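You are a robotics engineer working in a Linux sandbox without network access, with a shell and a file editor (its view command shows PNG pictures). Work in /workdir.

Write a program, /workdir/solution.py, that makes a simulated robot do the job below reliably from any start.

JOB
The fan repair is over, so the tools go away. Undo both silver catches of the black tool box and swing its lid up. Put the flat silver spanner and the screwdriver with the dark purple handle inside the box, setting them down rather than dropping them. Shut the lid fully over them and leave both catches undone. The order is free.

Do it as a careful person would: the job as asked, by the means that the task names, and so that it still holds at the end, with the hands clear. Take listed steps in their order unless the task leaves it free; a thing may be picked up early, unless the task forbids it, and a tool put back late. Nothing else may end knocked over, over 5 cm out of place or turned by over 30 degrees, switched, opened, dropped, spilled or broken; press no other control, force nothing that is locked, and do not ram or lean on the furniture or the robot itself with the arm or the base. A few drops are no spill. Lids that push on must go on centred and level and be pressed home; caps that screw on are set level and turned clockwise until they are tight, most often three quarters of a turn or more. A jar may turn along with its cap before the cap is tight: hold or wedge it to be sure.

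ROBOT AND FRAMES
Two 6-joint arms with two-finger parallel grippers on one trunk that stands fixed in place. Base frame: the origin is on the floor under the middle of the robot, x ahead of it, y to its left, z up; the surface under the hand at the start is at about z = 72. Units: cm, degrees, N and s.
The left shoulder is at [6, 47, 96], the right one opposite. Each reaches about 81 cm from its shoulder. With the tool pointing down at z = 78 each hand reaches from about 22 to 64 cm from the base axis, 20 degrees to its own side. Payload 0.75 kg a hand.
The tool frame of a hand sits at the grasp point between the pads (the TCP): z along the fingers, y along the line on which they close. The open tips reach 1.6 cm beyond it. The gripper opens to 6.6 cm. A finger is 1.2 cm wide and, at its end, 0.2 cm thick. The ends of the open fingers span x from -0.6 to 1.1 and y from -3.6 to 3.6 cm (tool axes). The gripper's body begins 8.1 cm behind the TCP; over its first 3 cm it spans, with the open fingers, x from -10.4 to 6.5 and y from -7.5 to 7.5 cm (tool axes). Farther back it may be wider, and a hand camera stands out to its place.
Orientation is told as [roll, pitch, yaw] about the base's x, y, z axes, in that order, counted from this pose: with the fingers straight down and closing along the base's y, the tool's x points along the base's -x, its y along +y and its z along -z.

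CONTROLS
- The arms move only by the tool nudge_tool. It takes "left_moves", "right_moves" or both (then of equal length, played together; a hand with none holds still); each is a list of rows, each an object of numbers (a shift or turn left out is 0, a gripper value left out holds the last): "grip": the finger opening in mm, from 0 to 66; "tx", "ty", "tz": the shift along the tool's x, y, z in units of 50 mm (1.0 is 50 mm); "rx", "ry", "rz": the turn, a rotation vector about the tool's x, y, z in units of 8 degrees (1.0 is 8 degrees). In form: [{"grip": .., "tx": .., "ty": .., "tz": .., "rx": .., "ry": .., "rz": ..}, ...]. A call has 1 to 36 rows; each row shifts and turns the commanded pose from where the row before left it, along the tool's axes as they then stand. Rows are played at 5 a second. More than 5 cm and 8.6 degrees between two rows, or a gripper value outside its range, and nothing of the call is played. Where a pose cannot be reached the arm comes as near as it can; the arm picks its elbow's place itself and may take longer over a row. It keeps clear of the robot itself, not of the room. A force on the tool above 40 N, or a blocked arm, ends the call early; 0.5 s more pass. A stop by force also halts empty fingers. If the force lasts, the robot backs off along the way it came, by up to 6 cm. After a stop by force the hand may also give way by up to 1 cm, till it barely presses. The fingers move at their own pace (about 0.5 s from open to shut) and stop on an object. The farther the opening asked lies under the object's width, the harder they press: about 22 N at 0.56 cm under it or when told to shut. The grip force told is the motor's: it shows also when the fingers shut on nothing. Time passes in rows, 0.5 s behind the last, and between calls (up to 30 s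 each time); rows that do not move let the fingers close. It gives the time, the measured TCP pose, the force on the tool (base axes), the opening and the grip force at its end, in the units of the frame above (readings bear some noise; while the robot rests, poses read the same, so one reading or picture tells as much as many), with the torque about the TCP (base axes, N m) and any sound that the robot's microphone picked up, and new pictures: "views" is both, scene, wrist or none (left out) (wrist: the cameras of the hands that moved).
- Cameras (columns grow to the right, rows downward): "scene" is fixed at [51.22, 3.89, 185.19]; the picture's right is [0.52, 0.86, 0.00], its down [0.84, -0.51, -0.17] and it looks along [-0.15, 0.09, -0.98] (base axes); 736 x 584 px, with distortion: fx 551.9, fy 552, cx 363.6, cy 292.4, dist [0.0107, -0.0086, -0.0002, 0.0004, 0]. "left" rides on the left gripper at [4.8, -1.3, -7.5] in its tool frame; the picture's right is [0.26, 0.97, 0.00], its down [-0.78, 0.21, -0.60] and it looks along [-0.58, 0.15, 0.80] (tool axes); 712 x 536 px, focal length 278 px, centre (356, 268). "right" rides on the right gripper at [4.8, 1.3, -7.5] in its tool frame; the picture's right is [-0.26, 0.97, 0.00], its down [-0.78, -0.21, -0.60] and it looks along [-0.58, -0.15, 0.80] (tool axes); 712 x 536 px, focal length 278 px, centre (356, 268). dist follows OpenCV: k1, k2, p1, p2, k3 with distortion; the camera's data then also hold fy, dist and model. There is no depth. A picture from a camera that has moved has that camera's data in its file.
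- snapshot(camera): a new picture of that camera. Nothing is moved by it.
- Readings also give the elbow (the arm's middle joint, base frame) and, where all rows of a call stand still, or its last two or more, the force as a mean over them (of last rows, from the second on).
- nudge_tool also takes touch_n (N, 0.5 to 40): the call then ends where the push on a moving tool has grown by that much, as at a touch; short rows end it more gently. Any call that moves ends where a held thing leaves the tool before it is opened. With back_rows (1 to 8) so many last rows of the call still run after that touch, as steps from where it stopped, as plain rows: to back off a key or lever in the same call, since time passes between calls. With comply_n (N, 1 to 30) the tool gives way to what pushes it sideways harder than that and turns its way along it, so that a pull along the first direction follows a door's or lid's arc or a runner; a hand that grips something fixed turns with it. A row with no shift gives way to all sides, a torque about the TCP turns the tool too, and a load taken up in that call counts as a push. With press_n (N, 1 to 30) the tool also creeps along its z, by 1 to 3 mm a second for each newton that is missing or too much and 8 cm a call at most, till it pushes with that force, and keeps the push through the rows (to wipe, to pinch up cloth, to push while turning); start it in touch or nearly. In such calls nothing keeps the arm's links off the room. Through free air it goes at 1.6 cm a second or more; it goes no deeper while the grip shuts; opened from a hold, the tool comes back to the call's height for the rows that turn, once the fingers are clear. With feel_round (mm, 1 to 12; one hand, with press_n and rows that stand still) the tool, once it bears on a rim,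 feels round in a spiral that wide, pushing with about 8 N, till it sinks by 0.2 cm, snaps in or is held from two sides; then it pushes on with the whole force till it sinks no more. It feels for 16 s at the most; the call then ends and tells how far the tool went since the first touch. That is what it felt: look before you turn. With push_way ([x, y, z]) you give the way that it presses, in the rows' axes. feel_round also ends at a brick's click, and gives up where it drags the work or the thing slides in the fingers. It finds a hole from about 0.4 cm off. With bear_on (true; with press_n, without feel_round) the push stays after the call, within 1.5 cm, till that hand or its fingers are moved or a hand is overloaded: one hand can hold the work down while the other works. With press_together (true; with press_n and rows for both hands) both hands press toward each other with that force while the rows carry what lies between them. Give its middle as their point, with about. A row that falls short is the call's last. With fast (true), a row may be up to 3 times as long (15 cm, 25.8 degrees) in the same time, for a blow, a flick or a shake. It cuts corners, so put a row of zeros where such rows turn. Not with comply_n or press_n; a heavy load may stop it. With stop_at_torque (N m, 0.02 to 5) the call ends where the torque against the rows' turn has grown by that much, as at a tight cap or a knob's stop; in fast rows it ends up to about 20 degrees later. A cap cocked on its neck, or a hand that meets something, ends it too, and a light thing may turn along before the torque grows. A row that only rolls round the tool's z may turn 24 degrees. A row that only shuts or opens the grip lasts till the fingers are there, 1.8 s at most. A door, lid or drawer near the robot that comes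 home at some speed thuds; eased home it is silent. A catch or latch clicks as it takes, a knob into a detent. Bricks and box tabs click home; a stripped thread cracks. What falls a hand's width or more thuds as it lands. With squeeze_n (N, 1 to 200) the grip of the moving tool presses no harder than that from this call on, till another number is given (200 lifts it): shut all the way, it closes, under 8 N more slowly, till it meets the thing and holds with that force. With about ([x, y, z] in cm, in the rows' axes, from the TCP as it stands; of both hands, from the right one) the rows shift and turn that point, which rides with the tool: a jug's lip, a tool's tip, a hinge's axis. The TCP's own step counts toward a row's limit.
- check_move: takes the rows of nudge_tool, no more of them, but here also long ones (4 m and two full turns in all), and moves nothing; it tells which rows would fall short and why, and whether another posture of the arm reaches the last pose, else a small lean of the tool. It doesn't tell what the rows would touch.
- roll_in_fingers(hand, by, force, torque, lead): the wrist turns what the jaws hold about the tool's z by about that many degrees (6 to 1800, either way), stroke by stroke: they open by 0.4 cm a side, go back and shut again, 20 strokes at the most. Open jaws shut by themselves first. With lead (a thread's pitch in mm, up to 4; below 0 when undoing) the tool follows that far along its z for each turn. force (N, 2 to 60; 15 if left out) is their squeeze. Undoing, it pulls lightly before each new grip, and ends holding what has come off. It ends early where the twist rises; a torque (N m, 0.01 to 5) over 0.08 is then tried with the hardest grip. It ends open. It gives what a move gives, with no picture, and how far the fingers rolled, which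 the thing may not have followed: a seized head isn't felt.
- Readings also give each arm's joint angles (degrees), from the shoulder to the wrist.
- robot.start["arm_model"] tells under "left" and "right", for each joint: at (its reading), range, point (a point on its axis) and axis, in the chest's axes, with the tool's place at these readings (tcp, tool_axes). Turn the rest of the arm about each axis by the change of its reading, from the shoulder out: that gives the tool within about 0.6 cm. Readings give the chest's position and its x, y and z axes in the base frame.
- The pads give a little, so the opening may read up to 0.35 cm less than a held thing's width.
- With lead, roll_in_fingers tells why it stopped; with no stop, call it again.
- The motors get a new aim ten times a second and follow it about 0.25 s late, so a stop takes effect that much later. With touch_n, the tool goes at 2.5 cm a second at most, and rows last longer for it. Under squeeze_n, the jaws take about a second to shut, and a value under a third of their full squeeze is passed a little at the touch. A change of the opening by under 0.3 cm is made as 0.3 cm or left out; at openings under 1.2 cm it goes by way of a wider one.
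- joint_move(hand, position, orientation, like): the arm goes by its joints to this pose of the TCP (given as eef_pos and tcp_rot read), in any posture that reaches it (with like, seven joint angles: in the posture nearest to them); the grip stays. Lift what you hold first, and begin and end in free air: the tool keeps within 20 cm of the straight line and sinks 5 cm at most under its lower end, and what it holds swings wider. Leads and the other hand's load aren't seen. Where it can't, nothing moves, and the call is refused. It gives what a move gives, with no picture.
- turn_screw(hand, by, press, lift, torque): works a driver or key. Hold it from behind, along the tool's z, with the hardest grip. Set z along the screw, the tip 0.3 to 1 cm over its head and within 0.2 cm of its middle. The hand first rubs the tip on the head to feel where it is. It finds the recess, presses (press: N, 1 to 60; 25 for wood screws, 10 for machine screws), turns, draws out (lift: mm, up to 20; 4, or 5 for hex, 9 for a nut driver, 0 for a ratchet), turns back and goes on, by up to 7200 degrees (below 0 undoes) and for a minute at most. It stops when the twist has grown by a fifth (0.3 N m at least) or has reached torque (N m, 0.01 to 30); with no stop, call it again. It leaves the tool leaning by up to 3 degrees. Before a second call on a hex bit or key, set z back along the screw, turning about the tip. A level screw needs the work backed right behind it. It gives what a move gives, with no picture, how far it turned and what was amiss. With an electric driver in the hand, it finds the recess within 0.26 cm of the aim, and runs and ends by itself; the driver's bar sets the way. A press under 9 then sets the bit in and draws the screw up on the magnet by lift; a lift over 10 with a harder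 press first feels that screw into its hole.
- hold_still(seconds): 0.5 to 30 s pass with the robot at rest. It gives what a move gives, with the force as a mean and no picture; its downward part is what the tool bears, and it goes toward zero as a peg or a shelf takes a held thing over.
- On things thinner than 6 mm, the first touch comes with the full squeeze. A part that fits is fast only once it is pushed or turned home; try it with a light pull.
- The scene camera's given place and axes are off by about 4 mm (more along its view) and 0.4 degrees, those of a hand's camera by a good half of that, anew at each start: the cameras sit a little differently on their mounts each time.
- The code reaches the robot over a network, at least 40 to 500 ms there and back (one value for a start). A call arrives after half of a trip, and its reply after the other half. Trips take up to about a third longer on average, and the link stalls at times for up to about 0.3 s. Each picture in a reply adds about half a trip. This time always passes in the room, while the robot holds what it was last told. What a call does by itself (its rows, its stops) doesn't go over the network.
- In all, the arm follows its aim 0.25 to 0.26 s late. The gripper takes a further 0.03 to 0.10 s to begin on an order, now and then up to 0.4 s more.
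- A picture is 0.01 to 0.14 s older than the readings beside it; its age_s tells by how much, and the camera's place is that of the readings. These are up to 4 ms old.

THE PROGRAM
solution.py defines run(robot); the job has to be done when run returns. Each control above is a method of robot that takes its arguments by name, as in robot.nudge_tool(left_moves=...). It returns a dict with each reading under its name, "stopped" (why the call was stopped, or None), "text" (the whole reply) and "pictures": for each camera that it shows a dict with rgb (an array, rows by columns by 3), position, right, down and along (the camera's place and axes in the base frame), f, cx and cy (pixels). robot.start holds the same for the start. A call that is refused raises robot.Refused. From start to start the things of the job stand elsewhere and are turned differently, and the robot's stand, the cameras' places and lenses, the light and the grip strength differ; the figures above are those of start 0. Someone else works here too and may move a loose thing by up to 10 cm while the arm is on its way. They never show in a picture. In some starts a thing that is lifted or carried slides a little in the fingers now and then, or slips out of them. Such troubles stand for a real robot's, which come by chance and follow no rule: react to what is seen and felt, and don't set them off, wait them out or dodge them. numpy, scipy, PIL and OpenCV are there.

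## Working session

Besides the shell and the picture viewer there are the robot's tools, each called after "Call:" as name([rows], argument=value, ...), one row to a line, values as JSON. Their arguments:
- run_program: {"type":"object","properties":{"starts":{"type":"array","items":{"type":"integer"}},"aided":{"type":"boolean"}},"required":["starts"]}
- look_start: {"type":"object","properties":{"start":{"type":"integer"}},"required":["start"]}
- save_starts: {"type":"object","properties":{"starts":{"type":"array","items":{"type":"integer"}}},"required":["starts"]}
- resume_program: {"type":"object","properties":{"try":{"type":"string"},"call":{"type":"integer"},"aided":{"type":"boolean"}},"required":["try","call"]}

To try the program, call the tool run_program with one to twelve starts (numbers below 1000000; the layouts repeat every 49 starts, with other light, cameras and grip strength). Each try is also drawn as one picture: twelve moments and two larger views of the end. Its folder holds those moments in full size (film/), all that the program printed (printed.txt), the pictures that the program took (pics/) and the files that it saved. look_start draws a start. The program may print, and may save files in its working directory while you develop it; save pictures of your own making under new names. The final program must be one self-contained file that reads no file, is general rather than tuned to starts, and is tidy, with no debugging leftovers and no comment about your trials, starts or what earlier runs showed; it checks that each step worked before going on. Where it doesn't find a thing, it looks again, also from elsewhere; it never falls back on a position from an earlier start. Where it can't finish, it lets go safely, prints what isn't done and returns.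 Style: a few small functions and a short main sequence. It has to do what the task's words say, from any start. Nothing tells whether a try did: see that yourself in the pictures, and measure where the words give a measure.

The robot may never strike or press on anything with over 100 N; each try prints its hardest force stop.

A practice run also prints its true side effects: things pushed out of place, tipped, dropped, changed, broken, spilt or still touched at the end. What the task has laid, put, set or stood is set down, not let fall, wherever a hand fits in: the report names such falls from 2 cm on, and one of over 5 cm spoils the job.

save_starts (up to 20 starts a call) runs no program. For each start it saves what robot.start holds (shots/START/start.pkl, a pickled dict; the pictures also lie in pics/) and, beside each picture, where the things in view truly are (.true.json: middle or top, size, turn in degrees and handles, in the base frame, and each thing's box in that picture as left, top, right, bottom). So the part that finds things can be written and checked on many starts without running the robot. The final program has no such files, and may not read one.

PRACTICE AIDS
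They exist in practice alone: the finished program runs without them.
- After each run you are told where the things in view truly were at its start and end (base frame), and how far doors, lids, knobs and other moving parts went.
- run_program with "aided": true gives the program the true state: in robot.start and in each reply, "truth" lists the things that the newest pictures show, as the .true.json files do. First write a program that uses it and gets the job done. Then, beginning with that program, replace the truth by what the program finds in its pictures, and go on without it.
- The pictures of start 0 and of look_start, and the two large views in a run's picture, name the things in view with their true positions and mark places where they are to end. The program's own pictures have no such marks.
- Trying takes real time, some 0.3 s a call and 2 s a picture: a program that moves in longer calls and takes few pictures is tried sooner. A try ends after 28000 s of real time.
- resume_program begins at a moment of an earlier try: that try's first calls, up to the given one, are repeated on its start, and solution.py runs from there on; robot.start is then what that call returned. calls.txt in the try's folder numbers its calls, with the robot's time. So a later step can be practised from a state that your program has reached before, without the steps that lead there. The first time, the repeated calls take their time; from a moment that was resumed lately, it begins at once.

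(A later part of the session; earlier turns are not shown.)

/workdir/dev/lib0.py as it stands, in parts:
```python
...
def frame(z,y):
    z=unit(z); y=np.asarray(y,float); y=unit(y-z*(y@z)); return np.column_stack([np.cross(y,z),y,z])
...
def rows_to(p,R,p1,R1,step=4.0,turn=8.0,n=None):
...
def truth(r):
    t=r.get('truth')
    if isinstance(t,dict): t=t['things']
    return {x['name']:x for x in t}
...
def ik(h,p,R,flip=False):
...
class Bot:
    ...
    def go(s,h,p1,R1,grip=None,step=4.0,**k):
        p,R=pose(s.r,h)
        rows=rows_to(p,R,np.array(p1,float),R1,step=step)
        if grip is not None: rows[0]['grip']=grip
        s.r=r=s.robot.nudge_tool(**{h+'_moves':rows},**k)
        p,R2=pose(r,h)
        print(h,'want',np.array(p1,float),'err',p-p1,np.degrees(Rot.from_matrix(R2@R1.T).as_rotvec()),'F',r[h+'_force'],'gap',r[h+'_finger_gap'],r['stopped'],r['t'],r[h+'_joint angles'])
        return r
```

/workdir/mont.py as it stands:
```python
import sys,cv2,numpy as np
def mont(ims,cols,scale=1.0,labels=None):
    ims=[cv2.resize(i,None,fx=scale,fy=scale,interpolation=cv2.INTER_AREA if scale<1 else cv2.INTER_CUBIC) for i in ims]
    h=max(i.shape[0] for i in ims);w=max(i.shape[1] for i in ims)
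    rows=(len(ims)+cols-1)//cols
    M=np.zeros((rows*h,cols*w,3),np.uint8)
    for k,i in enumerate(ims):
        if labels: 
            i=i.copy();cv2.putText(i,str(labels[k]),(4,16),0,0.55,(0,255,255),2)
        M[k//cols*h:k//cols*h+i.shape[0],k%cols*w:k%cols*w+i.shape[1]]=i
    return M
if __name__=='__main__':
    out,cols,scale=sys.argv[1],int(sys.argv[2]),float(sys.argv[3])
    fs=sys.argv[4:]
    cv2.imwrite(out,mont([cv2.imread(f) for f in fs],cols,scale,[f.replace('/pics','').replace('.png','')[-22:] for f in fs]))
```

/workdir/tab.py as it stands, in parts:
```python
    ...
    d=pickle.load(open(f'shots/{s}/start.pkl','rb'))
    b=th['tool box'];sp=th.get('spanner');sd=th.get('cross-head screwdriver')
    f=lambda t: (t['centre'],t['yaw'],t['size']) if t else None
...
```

```bash
cd /workdir; cat $(ls -d runs/* | tail -1)/printed.txt | head -92
```

```text
 cmd [ 38. -16. 100.] meas [ 37.72 -16.01 100.64] lag [-0.28 -0.01  0.64] [ 0.6 -0.3  0. ] F [0.4, 2.4, 6.5] 1.8 None
wait cmd [ 38. -16. 100.] meas [ 37.81 -16.03 100.52] lag [-0.19 -0.03  0.52] [ 0.6 -0.3  0. ] F [0.1, 1.3, 5.2] 3.4 None
wait cmd [ 38. -16. 100.] meas [ 37.81 -16.05 100.47] lag [-0.19 -0.05  0.47] [ 0.6 -0.2  0. ] F [0.1, -0.3, 5.2] 5.0 None
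wait cmd [ 38. -16. 100.] meas [ 37.79 -16.07 100.43] lag [-0.21 -0.07  0.43] [ 0.5 -0.2  0. ] F [-1.0, -0.2, 3.9] 6.6 None
step cmd [ 38.3 -16.  100. ] meas [ 38.   -16.15 100.18] lag [-0.3  -0.15  0.18] [0.4 0.  0. ] F [-12.1, -11.6, -3.5] 7.4 None
step cmd [ 38.6 -16.  100. ] meas [ 38.37 -16.08 100.27] lag [-0.23 -0.08  0.27] [ 0.5 -0.1  0. ] F [-13.3, -10.1, -5.2] 8.2 None
step cmd [ 38.9 -16.  100. ] meas [ 38.71 -16.07 100.21] lag [-0.19 -0.07  0.21] [ 0.4 -0.1  0. ] F [-12.7, -10.9, -6.1] 9.0 None
step cmd [ 39.2 -16.  100. ] meas [ 38.95 -16.06 100.27] lag [-0.25 -0.06  0.27] [ 0.5 -0.1  0. ] F [-13.4, -10.9, -5.4] 9.8 None
step cmd [ 39.5 -16.  100. ] meas [ 39.29 -16.02 100.21] lag [-0.21 -0.02  0.21] [ 0.5 -0.1  0. ] F [-13.4, -12.0, -5.7] 10.6 None
step cmd [ 39.8 -16.  100. ] meas [ 39.51 -16.02 100.25] lag [-0.29 -0.02  0.25] [ 0.5 -0.1  0. ] F [-13.1, -11.8, -6.1] 11.4 None
step cmd [ 39.5 -16.  100. ] meas [ 39.51 -16.02 100.26] lag [ 0.01 -0.02  0.26] [ 0.5 -0.1  0. ] F [-6.4, -6.4, -2.8] 12.2 None
step cmd [ 39.2 -16.  100. ] meas [ 39.44 -16.   100.2 ] lag [0.24 0.   0.2 ] [0.4 0.  0.1] F [5.9, 3.1, 4.1] 13.0 None
step cmd [ 38.9 -16.  100. ] meas [ 39.11 -16.07  99.78] lag [ 0.21 -0.07 -0.22] [-0.1  0.5  0.1] F [9.2, 7.6, 6.0] 13.8 None
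step cmd [ 38.6 -16.  100. ] meas [ 38.84 -16.08  99.46] lag [ 0.24 -0.08 -0.54] [-0.4  0.8  0.1] F [11.6, 9.0, 5.0] 14.6 None
step cmd [ 38.3 -16.  100. ] meas [ 38.55 -16.11  99.05] lag [ 0.25 -0.11 -0.95] [-0.8   1.2   0.01] F [14.9, 12.9, 3.8] 15.4 None
step cmd [ 38. -16. 100.] meas [ 38.31 -16.05  98.92] lag [ 0.31 -0.05 -1.08] [-0.9   1.3   0.01] F [15.7, 14.1, 2.6] 16.1 None
step cmd [ 38.  -15.7 100. ] meas [ 38.09 -15.83  98.94] lag [ 0.09 -0.13 -1.06] [-0.8   1.2   0.11] F [4.1, 3.8, -4.0] 16.9 None
step cmd [ 38.  -15.4 100. ] meas [ 38.04 -15.57  99.16] lag [ 0.04 -0.17 -0.84] [-0.6   1.    0.11] F [-3.2, -4.3, -6.9] 17.7 None
step cmd [ 38.  -15.1 100. ] meas [ 38.09 -15.29  99.57] lag [ 0.09 -0.19 -0.43] [-0.1  0.5  0.1] F [-6.4, -7.6, -5.5] 18.5 None
step cmd [ 38.  -14.8 100. ] meas [ 38.04 -14.99  99.91] lag [ 0.04 -0.19 -0.09] [0.1 0.2 0.1] F [-8.2, -10.1, -5.8] 19.3 None
step cmd [ 38.  -14.5 100. ] meas [ 38.02 -14.65 100.23] lag [ 0.02 -0.15  0.23] [ 0.5 -0.1  0. ] F [-11.8, -13.6, -6.5] 20.1 None
step cmd [ 38.  -14.2 100. ] meas [ 37.97 -14.4  100.27] lag [-0.03 -0.2   0.27] [ 0.5 -0.1  0. ] F [-12.3, -13.5, -6.0] 20.9 None
step cmd [ 38.  -14.5 100. ] meas [ 37.98 -14.39 100.28] lag [-0.02  0.11  0.28] [ 0.5 -0.1  0. ] F [-1.4, -0.9, 1.4] 21.7 None
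step cmd [ 38.  -14.8 100. ] meas [ 38.02 -14.58 100.09] lag [0.02 0.22 0.09] [ 0.2  0.1 -0. ] F [5.0, 6.0, 4.0] 22.5 None
step cmd [ 38.  -15.1 100. ] meas [ 38.   -14.93  99.68] lag [ 0.    0.17 -0.32] [-0.2  0.6  0. ] F [9.3, 10.1, 5.3] 23.3 None
step cmd [ 38.  -15.4 100. ] meas [ 38.03 -15.22  99.32] lag [ 0.03  0.18 -0.68] [-0.5  0.9  0. ] F [11.2, 12.3, 4.4] 24.1 None
step cmd [ 38.  -15.7 100. ] meas [ 37.99 -15.49  98.99] lag [-0.01  0.21 -1.01] [-0.9   1.3   0.01] F [13.3, 14.6, 2.7] 24.9 None
step cmd [ 38. -16. 100.] meas [ 38.03 -15.78  98.9 ] lag [ 0.03  0.22 -1.1 ] [-0.9   1.3   0.01] F [13.3, 15.1, 2.5] 25.7 None
step cmd [ 38.  -16.  100.3] meas [ 38.05 -15.83  98.96] lag [ 0.05  0.17 -1.34] [-0.9   1.3   0.01] F [4.9, 5.1, -5.4] 26.5 None
step cmd [ 38.  -16.  100.6] meas [ 37.96 -15.92  99.14] lag [-0.04  0.08 -1.46] [-1.    1.4   0.01] F [1.0, 0.4, -8.9] 27.3 None
step cmd [ 38.  -16.  100.9] meas [ 37.99 -15.93  99.42] lag [-0.01  0.07 -1.48] [-1.    1.4   0.01] F [0.2, 0.8, -8.1] 28.1 None
step cmd [ 38.  -16.  101.2] meas [ 37.99 -15.9   99.73] lag [-0.01  0.1  -1.47] [-1.    1.4   0.01] F [1.0, 1.0, -8.2] 28.9 None
step cmd [ 38.  -16.  101.5] meas [ 37.98 -15.93 100.08] lag [-0.02  0.07 -1.42] [-1.    1.4   0.01] F [1.5, 1.6, -7.0] 29.7 None
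step cmd [ 38.  -16.  101.8] meas [ 38.   -15.87 100.46] lag [ 0.    0.13 -1.34] [-0.9   1.3   0.01] F [2.9, 1.9, -7.4] 30.5 None
step cmd [ 38.  -16.  101.5] meas [ 38.02 -15.85 100.48] lag [ 0.02  0.15 -1.02] [-0.9   1.3   0.01] F [12.5, 12.8, 3.2] 31.3 None
step cmd [ 38.  -16.  101.2] meas [ 38.06 -15.84 100.32] lag [ 0.06  0.16 -0.88] [-0.7   1.1   0.01] F [12.9, 13.5, 4.0] 32.1 None
step cmd [ 38.  -16.  100.9] meas [ 38.04 -15.89  99.95] lag [ 0.04  0.11 -0.95] [-0.8   1.2   0.01] F [13.3, 13.4, 4.4] 32.9 None
step cmd [ 38.  -16.  100.6] meas [ 38.03 -15.9   99.8 ] lag [ 0.03  0.1  -0.8 ] [-0.7   1.1   0.01] F [13.3, 12.2, 4.0] 33.7 None
step cmd [ 38.  -16.  100.3] meas [ 38.04 -15.88  99.62] lag [ 0.04  0.12 -0.68] [-0.6   1.    0.01] F [12.9, 11.8, 3.6] 34.5 None
step cmd [ 38. -16. 100.] meas [ 38.02 -15.88  99.33] lag [ 0.02  0.12 -0.67] [-0.6   1.    0.01] F [12.3, 12.1, 4.7] 35.2 None
target [ 42. -20.  95.]
 cmd [ 42. -20.  95.] meas [ 42.07 -19.85  95.66] lag [0.07 0.15 0.66] [ 0.6 -0.3  0. ] F [0.2, 1.6, 5.3] 36.2 None
  fix cmd [ 41.93 -20.15  94.34] meas [ 41.96 -20.02  94.96] lag [0.03 0.13 0.62] [ 0.9 -0.2  0. ] F [0.8, 1.6, 5.5] 37.0 None
  fix cmd [ 41.97 -20.13  94.38] meas [ 41.99 -20.15  94.68] lag [ 0.02 -0.02  0.3 ] [0.6 0.  0.1] F [-7.6, -6.4, -1.1] 37.8 None
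  fix cmd [ 41.98 -19.98  94.7 ] meas [ 41.97 -20.16  94.68] lag [-0.01 -0.18 -0.02] [0.3 0.3 0.2] F [-9.0, -8.7, -3.6] 38.6 None
  fix cmd [ 42.01 -19.82  95.02] meas [ 42.   -20.08  94.76] lag [-0.01 -0.26 -0.26] [ 0.1   0.5  -0.09] F [-8.5, -7.3, -4.9] 39.4 None
  fix cmd [ 42.01 -19.74  95.26] meas [ 42.02 -20.    94.95] lag [ 0.01 -0.26 -0.31] [-0.1   0.6  -0.29] F [-9.7, -7.2, -5.5] 40.2 None
target [ 38. -10. 103.]
 cmd [ 38. -10. 103.] meas [ 38.04 -10.42 103.35] lag [ 0.04 -0.42  0.35] [ 0.4 -0.1 -0.1] F [-12.9, -15.1, -7.8] 41.6 None
  fix cmd [ 37.96  -9.58 102.65] meas [ 38.    -9.84 102.98] lag [ 0.04 -0.26  0.33] [ 0.6 -0.  -0.2] F [-14.4, -17.1, -9.2] 42.4 None
  fix cmd [ 37.96  -9.74 102.67] meas [ 38.06  -9.92 102.98] lag [ 0.1  -0.18  0.31] [ 0.3 -0.  -0.2] F [-14.3, -17.0, -8.7] 43.2 None
  fix cmd [ 37.9   -9.82 102.69] meas [ 38.01  -9.87 102.98] lag [ 0.11 -0.05  0.29] [ 0.1  0.1 -0.2] F [3.5, 4.9, 5.1] 44.0 None
  fix cmd [ 37.89  -9.95 102.71] meas [ 37.95  -9.91 102.71] lag [0.06 0.04 0.  ] [-0.3  0.5 -0.2] F [7.3, 8.3, 7.3] 44.8 None
  fix cmd [ 37.94 -10.04 103.  ] meas [ 37.97  -9.9  102.43] lag [ 0.03  0.14 -0.57] [-0.7  0.9 -0.2] F [3.6, 6.3, 1.5] 45.6 None
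target [ 30. -25.  90.]
 cmd [ 30. -25.  90.] meas [ 29.95 -24.72  89.63] lag [-0.05  0.28 -0.37] [-0.3  0.6  0. ] F [9.2, 10.0, -2.2] 47.4 None
  fix cmd [ 30.05 -25.28  90.37] meas [ 29.89 -25.03  89.85] lag [-0.16  0.25 -0.52] [-0.4  0.9  0. ] F [9.4, 10.3, -1.5] 48.2 None
  fix cmd [ 30.16 -25.25  90.52] meas [ 29.93 -25.08  89.87] lag [-0.23  0.17 -0.65] [-0.4  1.2  0. ] F [5.0, 6.0, -7.0] 49.2 None
  fix cmd [ 30.23 -25.17  90.65] meas [ 30.09 -25.21  90.01] lag [-0.14 -0.04 -0.64] [-0.6  1.  -0. ] F [5.7, 5.0, -4.6] 50.0 None
  fix cmd [ 30.14 -24.96  90.64] meas [ 30.02 -25.14  90.02] lag [-0.12 -0.18 -0.62] [-0.6  0.9 -0.1] F [0.2, 0.7, -7.5] 50.8 None
  fix cmd [ 30.12 -24.82  90.62] meas [ 30.05 -25.06  90.1 ] lag [-0.07 -0.24 -0.52] [-0.5  0.8 -0.2] F [-1.2, -2.3, -7.9] 51.6 None
target [ 45. -15.  98.]
 cmd [ 45. -15.  98.] meas [ 44.66 -15.2   98.32] lag [-0.34 -0.2   0.32] [0.5 0.  0.2] F [-15.0, -10.9, -5.1] 53.2 None
  fix cmd [ 45.34 -14.8   97.68] meas [ 45.13 -14.96  98.01] lag [-0.21 -0.16  0.33] [0.6 0.  0.2] F [-16.9, -14.1, -6.7] 54.0 None
  fix cmd [ 45.21 -14.84  97.67] meas [ 45.14 -14.96  98.02] lag [-0.07 -0.12  0.35] [0.7 0.  0.2] F [-16.6, -13.4, -5.4] 54.8 None
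  fix cmd [ 45.07 -14.88  97.65] meas [ 45.14 -14.96  98.01] lag [ 0.07 -0.08  0.36] [0.8 0.  0.1] F [-3.4, -3.4, 1.4] 55.5 None
  fix cmd [ 44.93 -14.92  97.64] meas [ 45.11 -14.97  98.  ] lag [ 0.18 -0.05  0.36] [ 0.5 -0.1  0.1] F [-2.8, -4.1, 0.5] 56.3 None
  fix cmd [ 44.82 -14.95  97.64] meas [ 44.97 -14.95  97.84] lag [ 0.15 -0.    0.2 ] [0.1 0.1 0.1] F [6.0, 4.9, 6.3] 57.1 None
target [ 45.5 -15.   98. ]
 cmd [ 45.5 -15.   98. ] meas [ 45.32 -14.93  98.3 ] lag [-0.18  0.07  0.3 ] [ 0.2 -0.1  0. ] F [-16.9, -12.7, -5.3] 57.9 None
  fix cmd [ 45.68 -15.07  97.7 ] meas [ 45.42 -15.    98.29] lag [-0.26  0.07  0.59] [ 0.4 -0.3  0. ] F [-3.6, -2.3, 2.8] 58.7 None
  fix cmd [ 45.76 -15.07  97.41] meas [ 45.47 -15.    98.01] lag [-0.29  0.07  0.6 ] [ 0.4 -0.2 -0. ] F [-6.6, -4.8, 1.8] 59.5 None
  fix cmd [ 45.79 -15.07  97.4 ] meas [ 45.52 -15.01  97.79] lag [-0.27  0.06  0.39] [0.3 0.1 0. ] F [-12.0, -8.0, -1.3] 60.3 None
  fix cmd [ 45.77 -15.06  97.61] meas [ 45.57 -15.    97.82] lag [-0.2   0.06  0.21] [0.2 0.3 0. ] F [-15.4, -11.6, -4.4] 61.1 None
  fix cmd [ 45.7  -15.06  97.79] meas [ 45.59 -15.02  97.7 ] lag [-0.11  0.04 -0.09] [0.2 0.4 0. ] F [9.0, 7.5, 5.2] 61.9 None
target [ 45.5 -15.   97.5]
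 cmd [ 45.5 -15.   97.5] meas [ 45.5  -15.07  97.25] lag [ 0.   -0.07 -0.25] [-0.2  0.3  0. ] F [11.0, 7.7, 6.1] 62.7 None
  fix cmd [ 45.5  -14.93  97.75] meas [ 45.5  -15.07  97.24] lag [ 0.   -0.14 -0.51] [-0.4  0.6  0. ] F [-8.7, -8.4, -4.8] 63.5 None
  fix cmd [ 45.5  -14.86  98.01] meas [ 45.52 -15.01  97.36] lag [ 0.02 -0.15 -0.65] [-0.4  0.8  0. ] F [-8.4, -7.6, -5.4] 64.3 None
  fix cmd [ 45.48 -14.85  98.15] meas [ 45.57 -14.95  97.49] lag [ 0.09 -0.1  -0.66] [-0.4  0.9  0. ] F [-4.5, -4.4, -4.4] 65.1 None
  fix cmd [ 45.41 -14.9   98.16] meas [ 45.56 -14.95  97.48] lag [ 0.15 -0.05 -0.68] [-0.4  1.   0. ] F [12.9, 9.8, 3.1] 65.9 None
  fix cmd [ 45.35 -14.95  98.18] meas [ 45.53 -14.97  97.44] lag [ 0.18 -0.02 -0.74] [-0.4  1.1  0.1] F [13.7, 10.8, 4.2] 66.7 None
target [ 45.2 -15.3  98. ]
 cmd [ 45.2 -15.3  98. ] meas [ 45.32 -15.14  96.99] lag [ 0.12  0.16 -1.01] [-0.5  0.7  0.1] F [15.2, 12.3, 3.6] 67.5 None
  fix cmd [ 45.08 -15.46  99.01] meas [ 45.1  -15.32  97.26] lag [ 0.02  0.14 -1.75] [-1.3   1.8   0.11] F [4.7, 4.4, -5.1] 68.3 None
  fix cmd [ 45.18 -15.44  99.75] meas [ 45.15 -15.29  98.24] lag [-0.03  0.15 -1.51] [-1.    1.6   0.11] F [13.5, 12.2, 1.4] 69.1 None
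  fix cmd [ 45.23 -15.45  99.51] meas [ 45.19 -15.31  98.27] lag [-0.04  0.14 -1.24] [-0.6   1.3   0.11] F [2.3, 2.3, -4.4] 69.9 None
  fix cmd [ 45.24 -15.44  99.24] meas [ 45.16 -15.34  98.3 ] lag [-0.08  0.1  -0.94] [-0.3   1.1   0.11] F [-0.2, 0.6, -4.5] 70.8 None
  fix cmd [ 45.28 -15.4   98.94] meas [ 45.24 -15.43  98.32] lag [-0.04 -0.03 -0.62] [-0.3  0.7  0.2] F [-7.3, -6.6, -6.5] 71.6 None
t: 71.6
left_eef_pos: [27.76, 8.42, 115.46]
left_tcp_rot: [0.6, 0.6, -0.1]
```

```bash
cd /workdir; cat > dev/arm0.py <<'E'
TIP=np.array([0.25,0,1.6])
class Arm:
    def __init__(s,robot,h,st):
        s.robot=robot;s.h=h;s.st=st;s.cp,s.cR=pose(st['r'],h)
    @property
    def r(s): return s.st['r']
    def pose(s): return pose(s.r,s.h)
    def at(s,pt=TIP): p,R=s.pose(); return p+R@pt
    def send(s,path,grip=None,step=4.0,still=0,**k):
        rows=[];p,R=s.cp,s.cR
        for p1,R1 in path:
            rows+=rows_to(p,R,np.array(p1,float),R1,step=step);p,R=np.array(p1,float),R1
        rows+=[{} for _ in range(still)]
        if grip is not None: rows[0]['grip']=grip
        for i in range(0,len(rows),36):
            r=s.st['r']=s.robot.nudge_tool(**{s.h+'_moves':rows[i:i+36]},**k)
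            if r['stopped']: break
        s.cp,s.cR=p,R
        if r['stopped']:
            print('   STOP',r['stopped'])
            s.cp,s.cR=s.pose()
        return r
    def go(s,x,R,pt=TIP,fix=0,tol=.15,tag='',views=None,**k):
        x=np.array(x,float)
        if views and not fix: k['views']=views
        s.send([(x-R@pt,R)],**k)
        for i in range(fix):
            e=x-s.at(pt)
            if np.linalg.norm(e)<tol or s.r['stopped']: break
            s.send([(s.cp+e,s.cR)])
        if views and fix: s.send([(s.cp,s.cR)],views=views)
        s.show(tag,x,pt)
    def show(s,tag,x=None,pt=TIP):
        t=truth(s.r) if s.r.get('truth') else {}
        print(tag,s.h,'want',x,'at',s.at(pt),'F',s.r[s.h+'_force'],'gap',s.r[s.h+'_finger_gap'],{k.replace('tool box ','')[:5]:v.get('now') for k,v in t.items() if 'now' in v},t.get('tool box',{}).get('centre'),[l for l in s.r['text'].split('\n') if 'sound' in l or 'hear' in l],s.r['t'])
def tilted(n,u,lean,tilt):
    back=np.cos(np.radians(lean))*(np.cos(np.radians(tilt))*np.array([0,0,1.])+np.sin(np.radians(tilt))*u)+np.sin(np.radians(lean))*n
    R=frame(-back,n)
    return R if R[:,0]@(np.cos(np.radians(tilt))*-u+np.sin(np.radians(tilt))*np.array([0,0,1.]))>0 else frame(-back,-n)
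E
cat > dev/e4.py <<'E'
def run(robot):
    st={'r':robot.start}; A=Arm(robot,'right',st); L=Arm(robot,'left',st)
    n=np.array([-1.,0,0]); up=np.array([0,0,1.])
    for a,u,y,lean,tilt in ((A,np.array([0,-1.,0]),-16.2,25,50),(L,np.array([0,1.,0]),6.2,25,50)):
        R=tilted(n,u,lean,tilt); piv=np.array([40.2,y,82.3])
        print(R, ik(a.h,piv+[0,0,4],R))
        pt=np.array([-0.35,0,1.6])
        a.go(piv+4*n+14*up+5*u,R,pt,grip=0)
        a.go(piv+2.5*n+6.5*up+2*u,R,pt,fix=3,views='wrist')
        a.go(piv+0.2*n+5.5*up+.5*u,R,pt,fix=3,views='wrist')
        a.go(piv+0.2*n+4.2*up+.3*u,R,pt,fix=2,views='wrist')
        off=a.cp+a.cR@pt-(piv+0.2*n+4.2*up+.3*u)
        for ang in range(10,111,10):
            t=np.radians(ang); x=piv+.3*u+(0.2*np.cos(t)+4.0*np.sin(t))*n+(4.0*np.cos(t)-.2*np.sin(t))*up
            a.go(x+off,R,pt,tag=str(ang),views='wrist' if ang in(20,60,110) else None)
        a.go(piv+7*n+8*up+2*u,R,pt,views='wrist')
        a.go(piv+10*n+25*up+25*u,R,pt,views='scene')
E
cat dev/lib0.py dev/arm0.py dev/e4.py > solution.py
cat > last.sh <<'E'
#!/bin/bash
ls -d /workdir/runs/* | tail -${1:-1}
E
chmod +x last.sh
```

```text
(no output)
```

Call:
run_program(starts=[4], aided=true)

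```text
start 4: the program ran to its end; ended at 50 s after 49 calls; force stops 0; side effects: none; picture: runs/007_start4/film.png
truly, at the start (base frame, cm): left tool box catch middle [39.6, 6.2, 84.3], turned to 0.0 degrees (shut 0.0, open 100.0); right tool box catch middle [39.6, -16.2, 84.3], turned to 0.0 degrees (shut 0.0, open 100.0); tool box lid middle [50.8, -5.0, 88.7], turned to -0.0 degrees (shut 0.0, open 105.0); spanner middle [39.8, 20.7, 72.4], turned -7.0 degrees; tool box middle [50.9, -5.0, 78.1], turned -90.0 degrees; cross-head screwdriver middle [33.6, -0.7, 73.5], turned -71.0 degrees
truly, at the end (base frame, cm): left tool box catch middle [38.5, 5.9, 81.4], turned to 99.9 degrees (shut 0.0, open 100.0); right tool box catch middle [39.8, -16.5, 84.3], turned to 0.0 degrees (shut 0.0, open 100.0); tool box lid middle [51.0, -5.3, 88.7], turned to -0.0 degrees (shut 0.0, open 105.0); spanner middle [39.8, 20.7, 72.4], turned -7.0 degrees; tool box middle [51.1, -5.3, 78.1], turned -90.0 degrees; cross-head screwdriver middle [33.6, -0.7, 73.5], turned -71.0 degrees; grease brush middle [53.4, 45.0, 72.4], turned -90.0 degrees
truly, parts that move: left tool box catch turns from 0 (shut) to 100 (open) degrees: 0 at the start, 0 to 99.9 on the way, 99.9 at the end; right tool box catch turns from 0 (shut) to 100 (open) degrees: 0 at the start, 0 to 0 on the way, 0 at the end; tool box lid turns from 0 (shut) to 105 (open) degrees: -0 at the start, -0 to -0 on the way, -0 at the end
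 0.0, 'right': 0.0, 'lid': -0.0} [50.9, -5.0, 78.1] [] 28.8
 left want [37.7  8.2 88.8] at [37.75  8.1  88.72] F [-7.6, 9.4, 5.6] gap 0.0 {'left ': 0.0, 'right': 0.0, 'lid': -0.0} [50.9, -5.0, 78.1] [] 31.6
 left want [40.   6.7 87.8] at [40.07  6.77 87.77] F [-9.0, 8.2, 5.1] gap 0.0 {'left ': 0.0, 'right': 0.0, 'lid': -0.0} [50.9, -5.0, 78.1] [] 34.0
 left want [40.   6.5 86.5] at [40.34  6.35 87.33] F [-1.4, 4.5, 17.8] gap 0.0 {'left ': 0.0, 'right': 0.0, 'lid': -0.0} [50.9, -5.0, 78.1] [] 37.3
10 left want [38.87  6.57 84.53] at [40.24  6.35 87.32] F [5.8, 1.6, 16.7] gap 0.0 {'left ': 1.5, 'right': 0.0, 'lid': -0.0} [50.9, -5.0, 78.1] [] 38.1
20 left want [38.21  6.57 84.32] at [39.53  6.28 87.12] F [1.6, 4.3, 17.1] gap 0.0 {'left ': 11.0, 'right': 0.0, 'lid': -0.0} [50.9, -5.1, 78.2] [] 39.0
30 left want [37.59  6.57 83.99] at [37.86  6.2  85.09] F [2.4, -2.8, 6.8] gap 0.0 {'left ': 46.6, 'right': 0.0, 'lid': -0.0} [51.1, -5.3, 78.1] [] 39.8
40 left want [37.04  6.57 83.56] at [37.4  6.4 84.5] F [4.3, -2.2, 7.8] gap 0.0 {'left ': 54.7, 'right': 0.0, 'lid': -0.0} [51.1, -5.3, 78.1] [] 40.6
50 left want [36.57  6.57 83.05] at [36.95  6.36 84.02] F [3.7, -1.8, 6.8] gap 0.0 {'left ': 63.7, 'right': 0.0, 'lid': -0.0} [51.1, -5.3, 78.1] [] 41.4
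60 left want [36.2   6.57 82.46] at [36.54  6.26 83.4 ] F [3.5, -2.7, 6.7] gap 0.0 {'left ': 73.2, 'right': 0.0, 'lid': -0.0} [51.1, -5.3, 78.1] [] 42.2
70 left want [35.94  6.57 81.81] at [36.17  6.3  82.64] F [2.6, -2.1, 6.7] gap 0.0 {'left ': 83.4, 'right': 0.0, 'lid': -0.0} [51.1, -5.3, 78.1] [] 43.1
80 left want [35.79  6.57 81.13] at [36.03  6.26 81.93] F [2.4, -2.1, 6.5] gap 0.0 {'left ': 99.9, 'right': 0.0, 'lid': -0.0} [51.1, -5.3, 78.1] ['heard: click'] 43.9
90 left want [35.76  6.57 80.43] at [35.91  6.26 81.17] F [0.8, 0.8, 6.7] gap 0.0 {'left ': 99.9, 'right': 0.0, 'lid': -0.0} [51.1, -5.3, 78.1] [] 44.7
100 left want [35.86  6.57 79.74] at [35.78  6.35 80.32] F [-3.2, 4.5, 7.3] gap 0.0 {'left ': 99.9, 'right': 0.0, 'lid': -0.0} [51.1, -5.3, 78.1] [] 45.5
110 left want [36.07  6.57 79.07] at [35.84  6.47 79.42] F [-7.1, 6.8, 8.4] gap 0.0 {'left ': 99.9, 'right': 0.0, 'lid': -0.0} [51.1, -5.3, 78.1] [] 46.3
 left want [33.2  8.2 90.3] at [33.46  7.9  89.42] F [7.9, -9.7, -7.4] gap 0.0 {'left ': 99.9, 'right': 0.0, 'lid': -0.0} [51.1, -5.3, 78.1] [] 47.5
 left want [ 30.2  31.2 107.3] at [ 29.91  31.1  106.64] F [2.6, -1.3, -7.3] gap 0.0 {'left ': 99.9, 'right': 0.0, 'lid': -0.0} [51.1, -5.3, 78.1] [] 49.9
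```

```bash
cd /workdir; D=$(./last.sh); cat $D/printed.txt | cut -c1-220; python3 mont.py v/a.png 4 0.68 $(ls $D/pics/*_{right,left}.png | grep -v 000_ | sort| head -12)
```

```text
[[ 0.    0.91  0.42]
 [ 0.64 -0.32  0.69]
 [ 0.77  0.27 -0.58]] [ 33.32  16.77   0.   129.92 130.19  27.1   11.54]
 right want [ 36.2 -21.2  96.3] at [ 36.07 -20.88  97.04] F [-0.3, 0.9, 5.9] gap 0.0 {'left ': 0.0, 'right': 0.0, 'lid': -0.0} [50.9, -5.0, 78.1] [] 3.4
 right want [ 37.7 -18.2  88.8] at [ 37.66 -18.1   88.71] F [-6.5, -5.8, -0.5] gap 0.0 {'left ': 0.0, 'right': 0.0, 'lid': -0.0} [50.9, -5.0, 78.1] [] 7.0
 right want [ 40.  -16.7  87.8] at [ 40.07 -16.74  87.68] F [-9.8, -3.4, 5.1] gap 0.0 {'left ': 0.0, 'right': 0.0, 'lid': -0.0} [50.9, -5.0, 78.1] [] 9.5
 right want [ 40.  -16.5  86.5] at [ 39.98 -16.45  86.44] F [1.0, -0.1, 5.9] gap 0.0 {'left ': 0.0, 'right': 0.0, 'lid': -0.0} [50.9, -5.0, 78.1] [] 12.7
10 right want [ 38.95 -16.58  85.5 ] at [ 39.3  -16.48  86.04] F [2.8, 1.6, 6.2] gap 0.0 {'left ': 0.0, 'right': 0.0, 'lid': -0.0} [50.9, -5.0, 78.1] [] 13.6
20 right want [ 38.28 -16.58  85.29] at [ 38.62 -16.51  85.64] F [4.2, 2.2, 4.5] gap 0.0 {'left ': 0.0, 'right': 0.0, 'lid': -0.0} [50.9, -5.0, 78.1] [] 14.4
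30 right want [ 37.67 -16.58  84.96] at [ 38.03 -16.52  85.39] F [3.5, 1.4, 5.3] gap 0.0 {'left ': 0.0, 'right': 0.0, 'lid': -0.0} [50.9, -5.0, 78.1] [] 15.2
40 right want [ 37.11 -16.58  84.53] at [ 37.51 -16.41  85.16] F [2.3, 1.1, 8.1] gap 0.0 {'left ': 0.0, 'right': 0.0, 'lid': -0.0} [50.9, -5.0, 78.1] [] 16.0
50 right want [ 36.65 -16.58  84.02] at [ 37.01 -16.43  84.71] F [2.5, 0.9, 7.8] gap 0.0 {'left ': 0.0, 'right': 0.0, 'lid': -0.0} [50.9, -5.0, 78.1] [] 16.8
60 right want [ 36.27 -16.58  83.42] at [ 36.61 -16.41  84.07] F [2.0, 1.5, 7.2] gap 0.0 {'left ': 0.0, 'right': 0.0, 'lid': -0.0} [50.9, -5.0, 78.1] [] 17.6
70 right want [ 36.01 -16.58  82.78] at [ 36.4  -16.37  83.44] F [4.0, 1.6, 7.5] gap 0.0 {'left ': 0.0, 'right': 0.0, 'lid': -0.0} [50.9, -5.0, 78.1] [] 18.5
80 right want [ 35.87 -16.58  82.09] at [ 36.24 -16.47  82.73] F [3.7, 1.2, 7.8] gap 0.0 {'left ': 0.0, 'right': 0.0, 'lid': -0.0} [50.9, -5.0, 78.1] [] 19.3
90 right want [ 35.84 -16.58  81.4 ] at [ 36.06 -16.41  81.93] F [-0.3, -0.7, 7.3] gap 0.0 {'left ': 0.0, 'right': 0.0, 'lid': -0.0} [50.9, -5.0, 78.1] [] 20.1
100 right want [ 35.93 -16.58  80.71] at [ 35.97 -16.4   81.22] F [-2.4, -2.2, 7.9] gap 0.0 {'left ': 0.0, 'right': 0.0, 'lid': -0.0} [50.9, -5.0, 78.1] [] 20.9
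110 right want [ 36.15 -16.58  80.04] at [ 35.95 -16.48  80.39] F [-6.1, -4.7, 9.0] gap 0.0 {'left ': 0.0, 'right': 0.0, 'lid': -0.0} [50.9, -5.0, 78.1] [] 21.6
 right want [ 33.2 -18.2  90.3] at [ 33.51 -17.93  89.79] F [10.9, 5.6, -6.8] gap 0.0 {'left ': 0.0, 'right': 0.0, 'lid': -0.0} [50.9, -5.0, 78.1] [] 22.9
 right want [ 30.2 -41.2 107.3] at [ 30.02 -41.09 107.07] F [-4.3, 4.5, -6.0] gap 0.0 {'left ': 0.0, 'right': 0.0, 'lid': -0.0} [50.9, -5.0, 78.1] [] 25.1
[[ 0.   -0.91  0.42]
 [-0.64 -0.32 -0.69]
 [ 0.77 -0.27 -0.58]] [ 46.28  24.54   0.   115.17 142.69  16.72   9.3 ]
 left want [36.2 11.2 96.3] at [36.19 11.11 96.98] F [5.1, -1.8, 1.9] gap 0.0 {'left ': 0.0, 'right': 0.0, 'lid': -0.0} [50.9, -5.0, 78.1] [] 28.8
 left want [37.7  8.2 88.8] at [37.75  8.1  88.72] F [-7.6, 9.4, 5.6] gap 0.0 {'left ': 0.0, 'right': 0.0, 'lid': -0.0} [50.9, -5.0, 78.1] [] 31.6
 left want [40.   6.7 87.8] at [40.07  6.77 87.77] F [-9.0, 8.2, 5.1] gap 0.0 {'left ': 0.0, 'right': 0.0, 'lid': -0.0} [50.9, -5.0, 78.1] [] 34.0
 left want [40.   6.5 86.5] at [40.34  6.35 87.33] F [-1.4, 4.5, 17.8] gap 0.0 {'left ': 0.0, 'right': 0.0, 'lid': -0.0} [50.9, -5.0, 78.1] [] 37.3
10 left want [38.87  6.57 84.53] at [40.24  6.35 87.32] F [5.8, 1.6, 16.7] gap 0.0 {'left ': 1.5, 'right': 0.0, 'lid': -0.0} [50.9, -5.0, 78.1] [] 38.1
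20 left want [38.21  6.57 84.32] at [39.53  6.28 87.12] F [1.6, 4.3, 17.1] gap 0.0 {'left ': 11.0, 'right': 0.0, 'lid': -0.0} [50.9, -5.1, 78.2] [] 39.0
30 left want [37.59  6.57 83.99] at [37.86  6.2  85.09] F [2.4, -2.8, 6.8] gap 0.0 {'left ': 46.6, 'right': 0.0, 'lid': -0.0} [51.1, -5.3, 78.1] [] 39.8
40 left want [37.04  6.57 83.56] at [37.4  6.4 84.5] F [4.3, -2.2, 7.8] gap 0.0 {'left ': 54.7, 'right': 0.0, 'lid': -0.0} [51.1, -5.3, 78.1] [] 40.6
50 left want [36.57  6.57 83.05] at [36.95  6.36 84.02] F [3.7, -1.8, 6.8] gap 0.0 {'left ': 63.7, 'right': 0.0, 'lid': -0.0} [51.1, -5.3, 78.1] [] 41.4
60 left want [36.2   6.57 82.46] at [36.54  6.26 83.4 ] F [3.5, -2.7, 6.7] gap 0.0 {'left ': 73.2, 'right': 0.0, 'lid': -0.0} [51.1, -5.3, 78.1] [] 42.2
70 left want [35.94  6.57 81.81] at [36.17  6.3  82.64] F [2.6, -2.1, 6.7] gap 0.0 {'left ': 83.4, 'right': 0.0, 'lid': -0.0} [51.1, -5.3, 78.1] [] 43.1
80 left want [35.79  6.57 81.13] at [36.03  6.26 81.93] F [2.4, -2.1, 6.5] gap 0.0 {'left ': 99.9, 'right': 0.0, 'lid': -0.0} [51.1, -5.3, 78.1] ['heard: click'] 43.9
90 left want [35.76  6.57 80.43] at [35.91  6.26 81.17] F [0.8, 0.8, 6.7] gap 0.0 {'left ': 99.9, 'right': 0.0, 'lid': -0.0} [51.1, -5.3, 78.1] [] 44.7
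100 left want [35.86  6.57 79.74] at [35.78  6.35 80.32] F [-3.2, 4.5, 7.3] gap 0.0 {'left ': 99.9, 'right': 0.0, 'lid': -0.0} [51.1, -5.3, 78.1] [] 45.5
110 left want [36.07  6.57 79.07] at [35.84  6.47 79.42] F [-7.1, 6.8, 8.4] gap 0.0 {'left ': 99.9, 'right': 0.0, 'lid': -0.0} [51.1, -5.3, 78.1] [] 46.3
 left want [33.2  8.2 90.3] at [33.46  7.9  89.42] F [7.9, -9.7, -7.4] gap 0.0 {'left ': 99.9, 'right': 0.0, 'lid': -0.0} [51.1, -5.3, 78.1] [] 47.5
 left want [ 30.2  31.2 107.3] at [ 29.91  31.1  106.64] F [2.6, -1.3, -7.3] gap 0.0 {'left ': 99.9, 'right': 0.0, 'lid': -0.0} [51.1, -5.3, 78.1] [] 49.9
```

View /workdir/v/a.png

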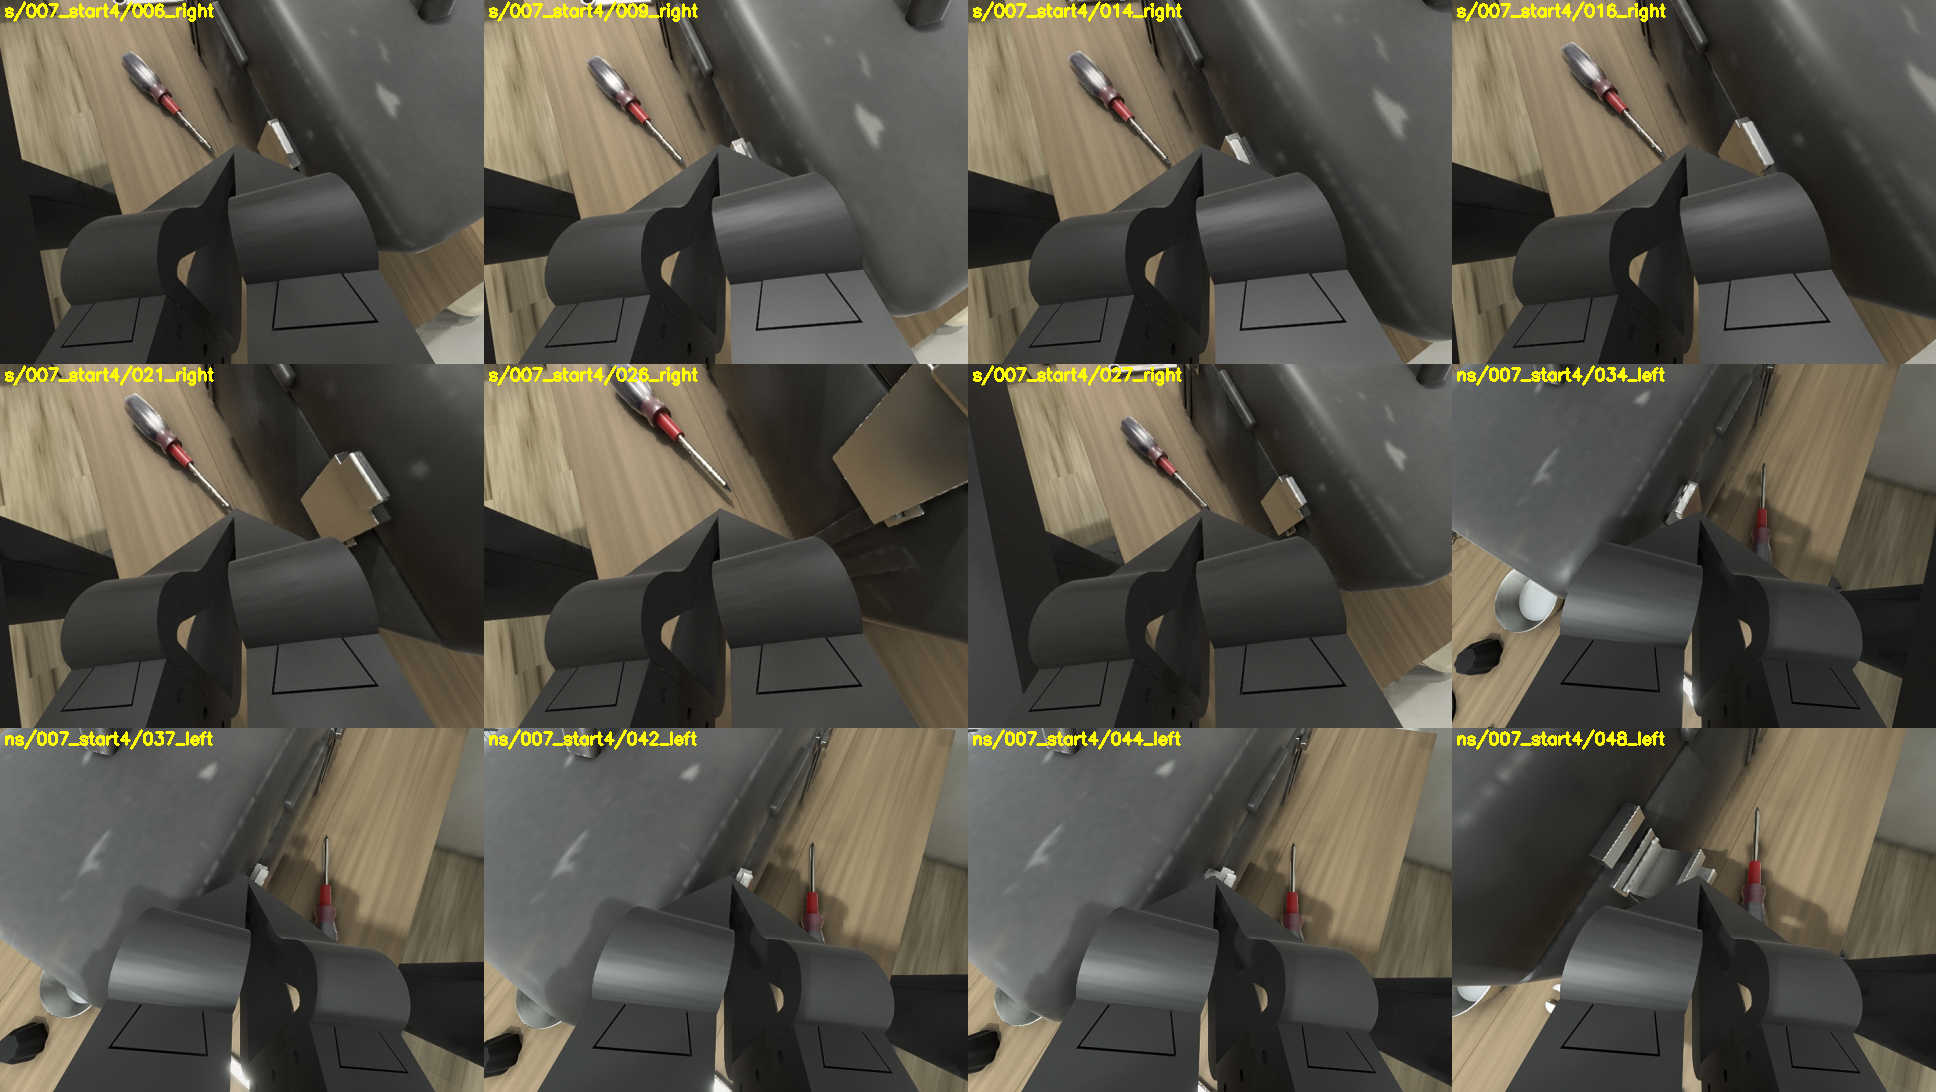

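```bash
cd /workdir; cat > dev/e5.py <<'E'
def run(robot):
    st={'r':robot.start}; A=Arm(robot,'right',st); L=Arm(robot,'left',st)
    n=np.array([-1.,0,0]); up=np.array([0,0,1.])
    for a,u,y,lean,tilt in ((A,np.array([0,-1.,0]),-16.5,25,50),):
        R=tilted(n,u,lean,tilt); piv=np.array([41.6,y,82.3])
        pt=np.array([-0.35,0,1.6])
        a.go(piv+4*n+14*up+5*u,R,pt,grip=0)
        a.go(piv+0.2*n+6*up+.5*u,R,pt,fix=3,views='wrist')
        a.go(piv+0.2*n+3.2*up+.3*u,R,pt)
        for ang in range(15,111,15):
            t=np.radians(ang); x=piv+.3*u+(0.2*np.cos(t)+3.8*np.sin(t))*n+(3.8*np.cos(t)-.2*np.sin(t)-1.2)*up
            a.go(x,R,pt,tag=str(ang))
        a.go(piv+7*n+8*up+2*u,R,pt,views='wrist')
    R=frame([.7,.6,-.35],[0,0,1]); 
    R=frame([.7,.6,-.35],[-.6,.7,0]); print(ik('right',[40,-5,84],R))
    A.go([34,-9,90],R,views='wrist')
    A.go([38.5,-5.5,83.6],R,fix=3,views='wrist')
    A.go([40.5,-5.5,83.6],R,fix=3,views='wrist')
    A.go([41.5,-5.5,83.6],R,fix=3,views='wrist')
    for z in (85,86,87,88): A.go([41.7,-5.5,z],R,views='wrist' if z==88 else None)
E
cat dev/lib0.py dev/arm0.py dev/e5.py > solution.py
```

```text
(no output)
```

Call:
resume_program(try="runs/007_start4", call=49, aided=true)

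```text
start 4: the program ran to its end; ended at 90 s after 33 calls; force stops 3, the hardest at 62 N; side effects: tool box was pushed out of place; picture: runs/008_start4/film.png
truly, at the start (base frame, cm): left tool box catch middle [39.6, 6.2, 84.3], turned to 0.0 degrees (shut 0.0, open 100.0); right tool box catch middle [39.6, -16.2, 84.3], turned to 0.0 degrees (shut 0.0, open 100.0); tool box lid middle [50.8, -5.0, 88.7], turned to -0.0 degrees (shut 0.0, open 105.0); spanner middle [39.8, 20.7, 72.4], turned -7.0 degrees; tool box middle [50.9, -5.0, 78.1], turned -90.0 degrees; cross-head screwdriver middle [33.6, -0.7, 73.5], turned -71.0 degrees
truly, at the end (base frame, cm): left tool box catch middle [45.7, 7.0, 81.4], turned to 100.0 degrees (shut 0.0, open 100.0); right tool box catch middle [54.9, -13.4, 81.4], turned to 99.9 degrees (shut 0.0, open 100.0); tool box lid middle [61.7, 1.9, 88.7], turned to -0.0 degrees (shut 0.0, open 105.0); spanner middle [39.8, 20.7, 72.4], turned -7.0 degrees; tool box middle [61.7, 1.9, 78.1], turned -66.0 degrees; cross-head screwdriver middle [33.6, -0.7, 73.5], turned -71.0 degrees; grease brush middle [53.4, 45.0, 72.4], turned -90.0 degrees
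truly, parts that move: left tool box catch turns from 0 (shut) to 100 (open) degrees: 0 at the start, 0 to 100 on the way, 100 at the end; right tool box catch turns from 0 (shut) to 100 (open) degrees: 0 at the start, 0 to 99.9 on the way, 99.9 at the end; tool box lid turns from 0 (shut) to 105 (open) degrees: -0 at the start, -0 to -0 on the way, -0 at the end
9, 'right': 48.4, 'lid': -0.0} [51.9, -4.6, 78.1] [] 59.9
60 right want [ 38.21 -16.8   82.83] at [ 39.27 -16.5   84.8 ] F [3.2, 1.8, 6.6] gap 0.0 {'left ': 100.0, 'right': 62.0, 'lid': -0.0} [51.9, -4.6, 78.1] [] 60.7
75 right want [ 37.88 -16.8   81.89] at [ 39.01 -16.52  83.86] F [3.6, 1.5, 7.6] gap 0.0 {'left ': 100.0, 'right': 74.3, 'lid': -0.0} [51.9, -4.6, 78.1] [] 61.5
90 right want [ 37.8 -16.8  80.9] at [ 38.88 -16.45  82.84] F [2.1, 0.0, 7.9] gap 0.0 {'left ': 100.0, 'right': 85.9, 'lid': -0.0} [51.9, -4.6, 78.1] [] 62.3
105 right want [ 37.98 -16.8   79.92] at [ 38.73 -16.53  81.63] F [-4.6, -3.4, 7.7] gap 0.0 {'left ': 100.0, 'right': 99.9, 'lid': -0.0} [51.9, -4.6, 78.1] ['heard: click'] 63.1
 right want [ 34.6 -18.5  90.3] at [ 35.19 -18.44  91.03] F [11.0, 4.3, -6.8] gap 0.0 {'left ': 100.0, 'right': 99.9, 'lid': -0.0} [51.9, -4.6, 78.1] [] 64.3
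[  56.41   33.98    0.    117.92 -157.87   42.54  169.06]
 right want [34. -9. 90.] at [ 34.74 -15.68  91.67] F [-7.3, -7.2, 4.7] gap 0.0 {'left ': 100.0, 'right': 99.9, 'lid': -0.0} [51.9, -4.6, 78.1] [] 66.3
 right want [38.5 -5.5 83.6] at [38.59 -6.15 90.86] F [-5.4, -11.6, 2.0] gap 0.0 {'left ': 100.0, 'right': 99.9, 'lid': -0.0} [51.9, -4.6, 78.1] [] 70.7
 right want [40.5 -5.5 83.6] at [ 62.16  -5.52 112.53] F [2.9, 0.0, 2.7] gap 0.0 {'left ': 100.0, 'right': 99.9, 'lid': -0.0} [61.7, 1.9, 78.1] [] 78.8
   STOP stopped in row 2 (right hand): the force on the tool passed its limit at 62 N (the readings are from after the stop); the commanded pose is now the measured one
 right want [41.5 -5.5 83.6] at [ 37.12 -40.93  72.75] F [-0.8, 2.8, 7.3] gap 0.0 {'left ': 100.0, 'right': 99.9, 'lid': -0.0} [61.7, 1.9, 78.1] [] 84.8
   STOP stopped in row 2 (right hand): the force on the tool passed its limit at 40 N (the readings are from after the stop); the commanded pose is now the measured one
 right want [41.7 -5.5 85. ] at [ 37.05 -40.52  72.75] F [-4.3, 2.9, 1.6] gap 0.0 {'left ': 100.0, 'right': 99.9, 'lid': -0.0} [61.7, 1.9, 78.1] [] 85.8
 right want [41.7 -5.5 86. ] at [ 39.66 -19.91  79.46] F [-2.5, -4.3, -11.9] gap 0.0 {'left ': 100.0, 'right': 99.9, 'lid': -0.0} [61.7, 1.9, 78.1] [] 88.3
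 right want [41.7 -5.5 87. ] at [ 40.11 -20.06  80.36] F [-2.1, -0.5, -12.6] gap 0.0 {'left ': 100.0, 'right': 99.9, 'lid': -0.0} [61.7, 1.9, 78.1] [] 89.2
 right want [41.7 -5.5 88. ] at [ 40.54 -20.42  81.09] F [-3.2, 0.2, -12.1] gap 0.0 {'left ': 100.0, 'right': 99.9, 'lid': -0.0} [61.7, 1.9, 78.1] [] 89.9
```

```bash
cd /workdir; D=$(./last.sh); echo $D; python3 mont.py v/a.png 4 0.68 $(ls $D/pics/*_{right,left}.png | grep -v 000_ | sort| tail -7)
```

```text
/workdir/runs/008_start4ls: cannot access '/workdir/runs/008_start4/pics/*_left.png': No such file or directory
```

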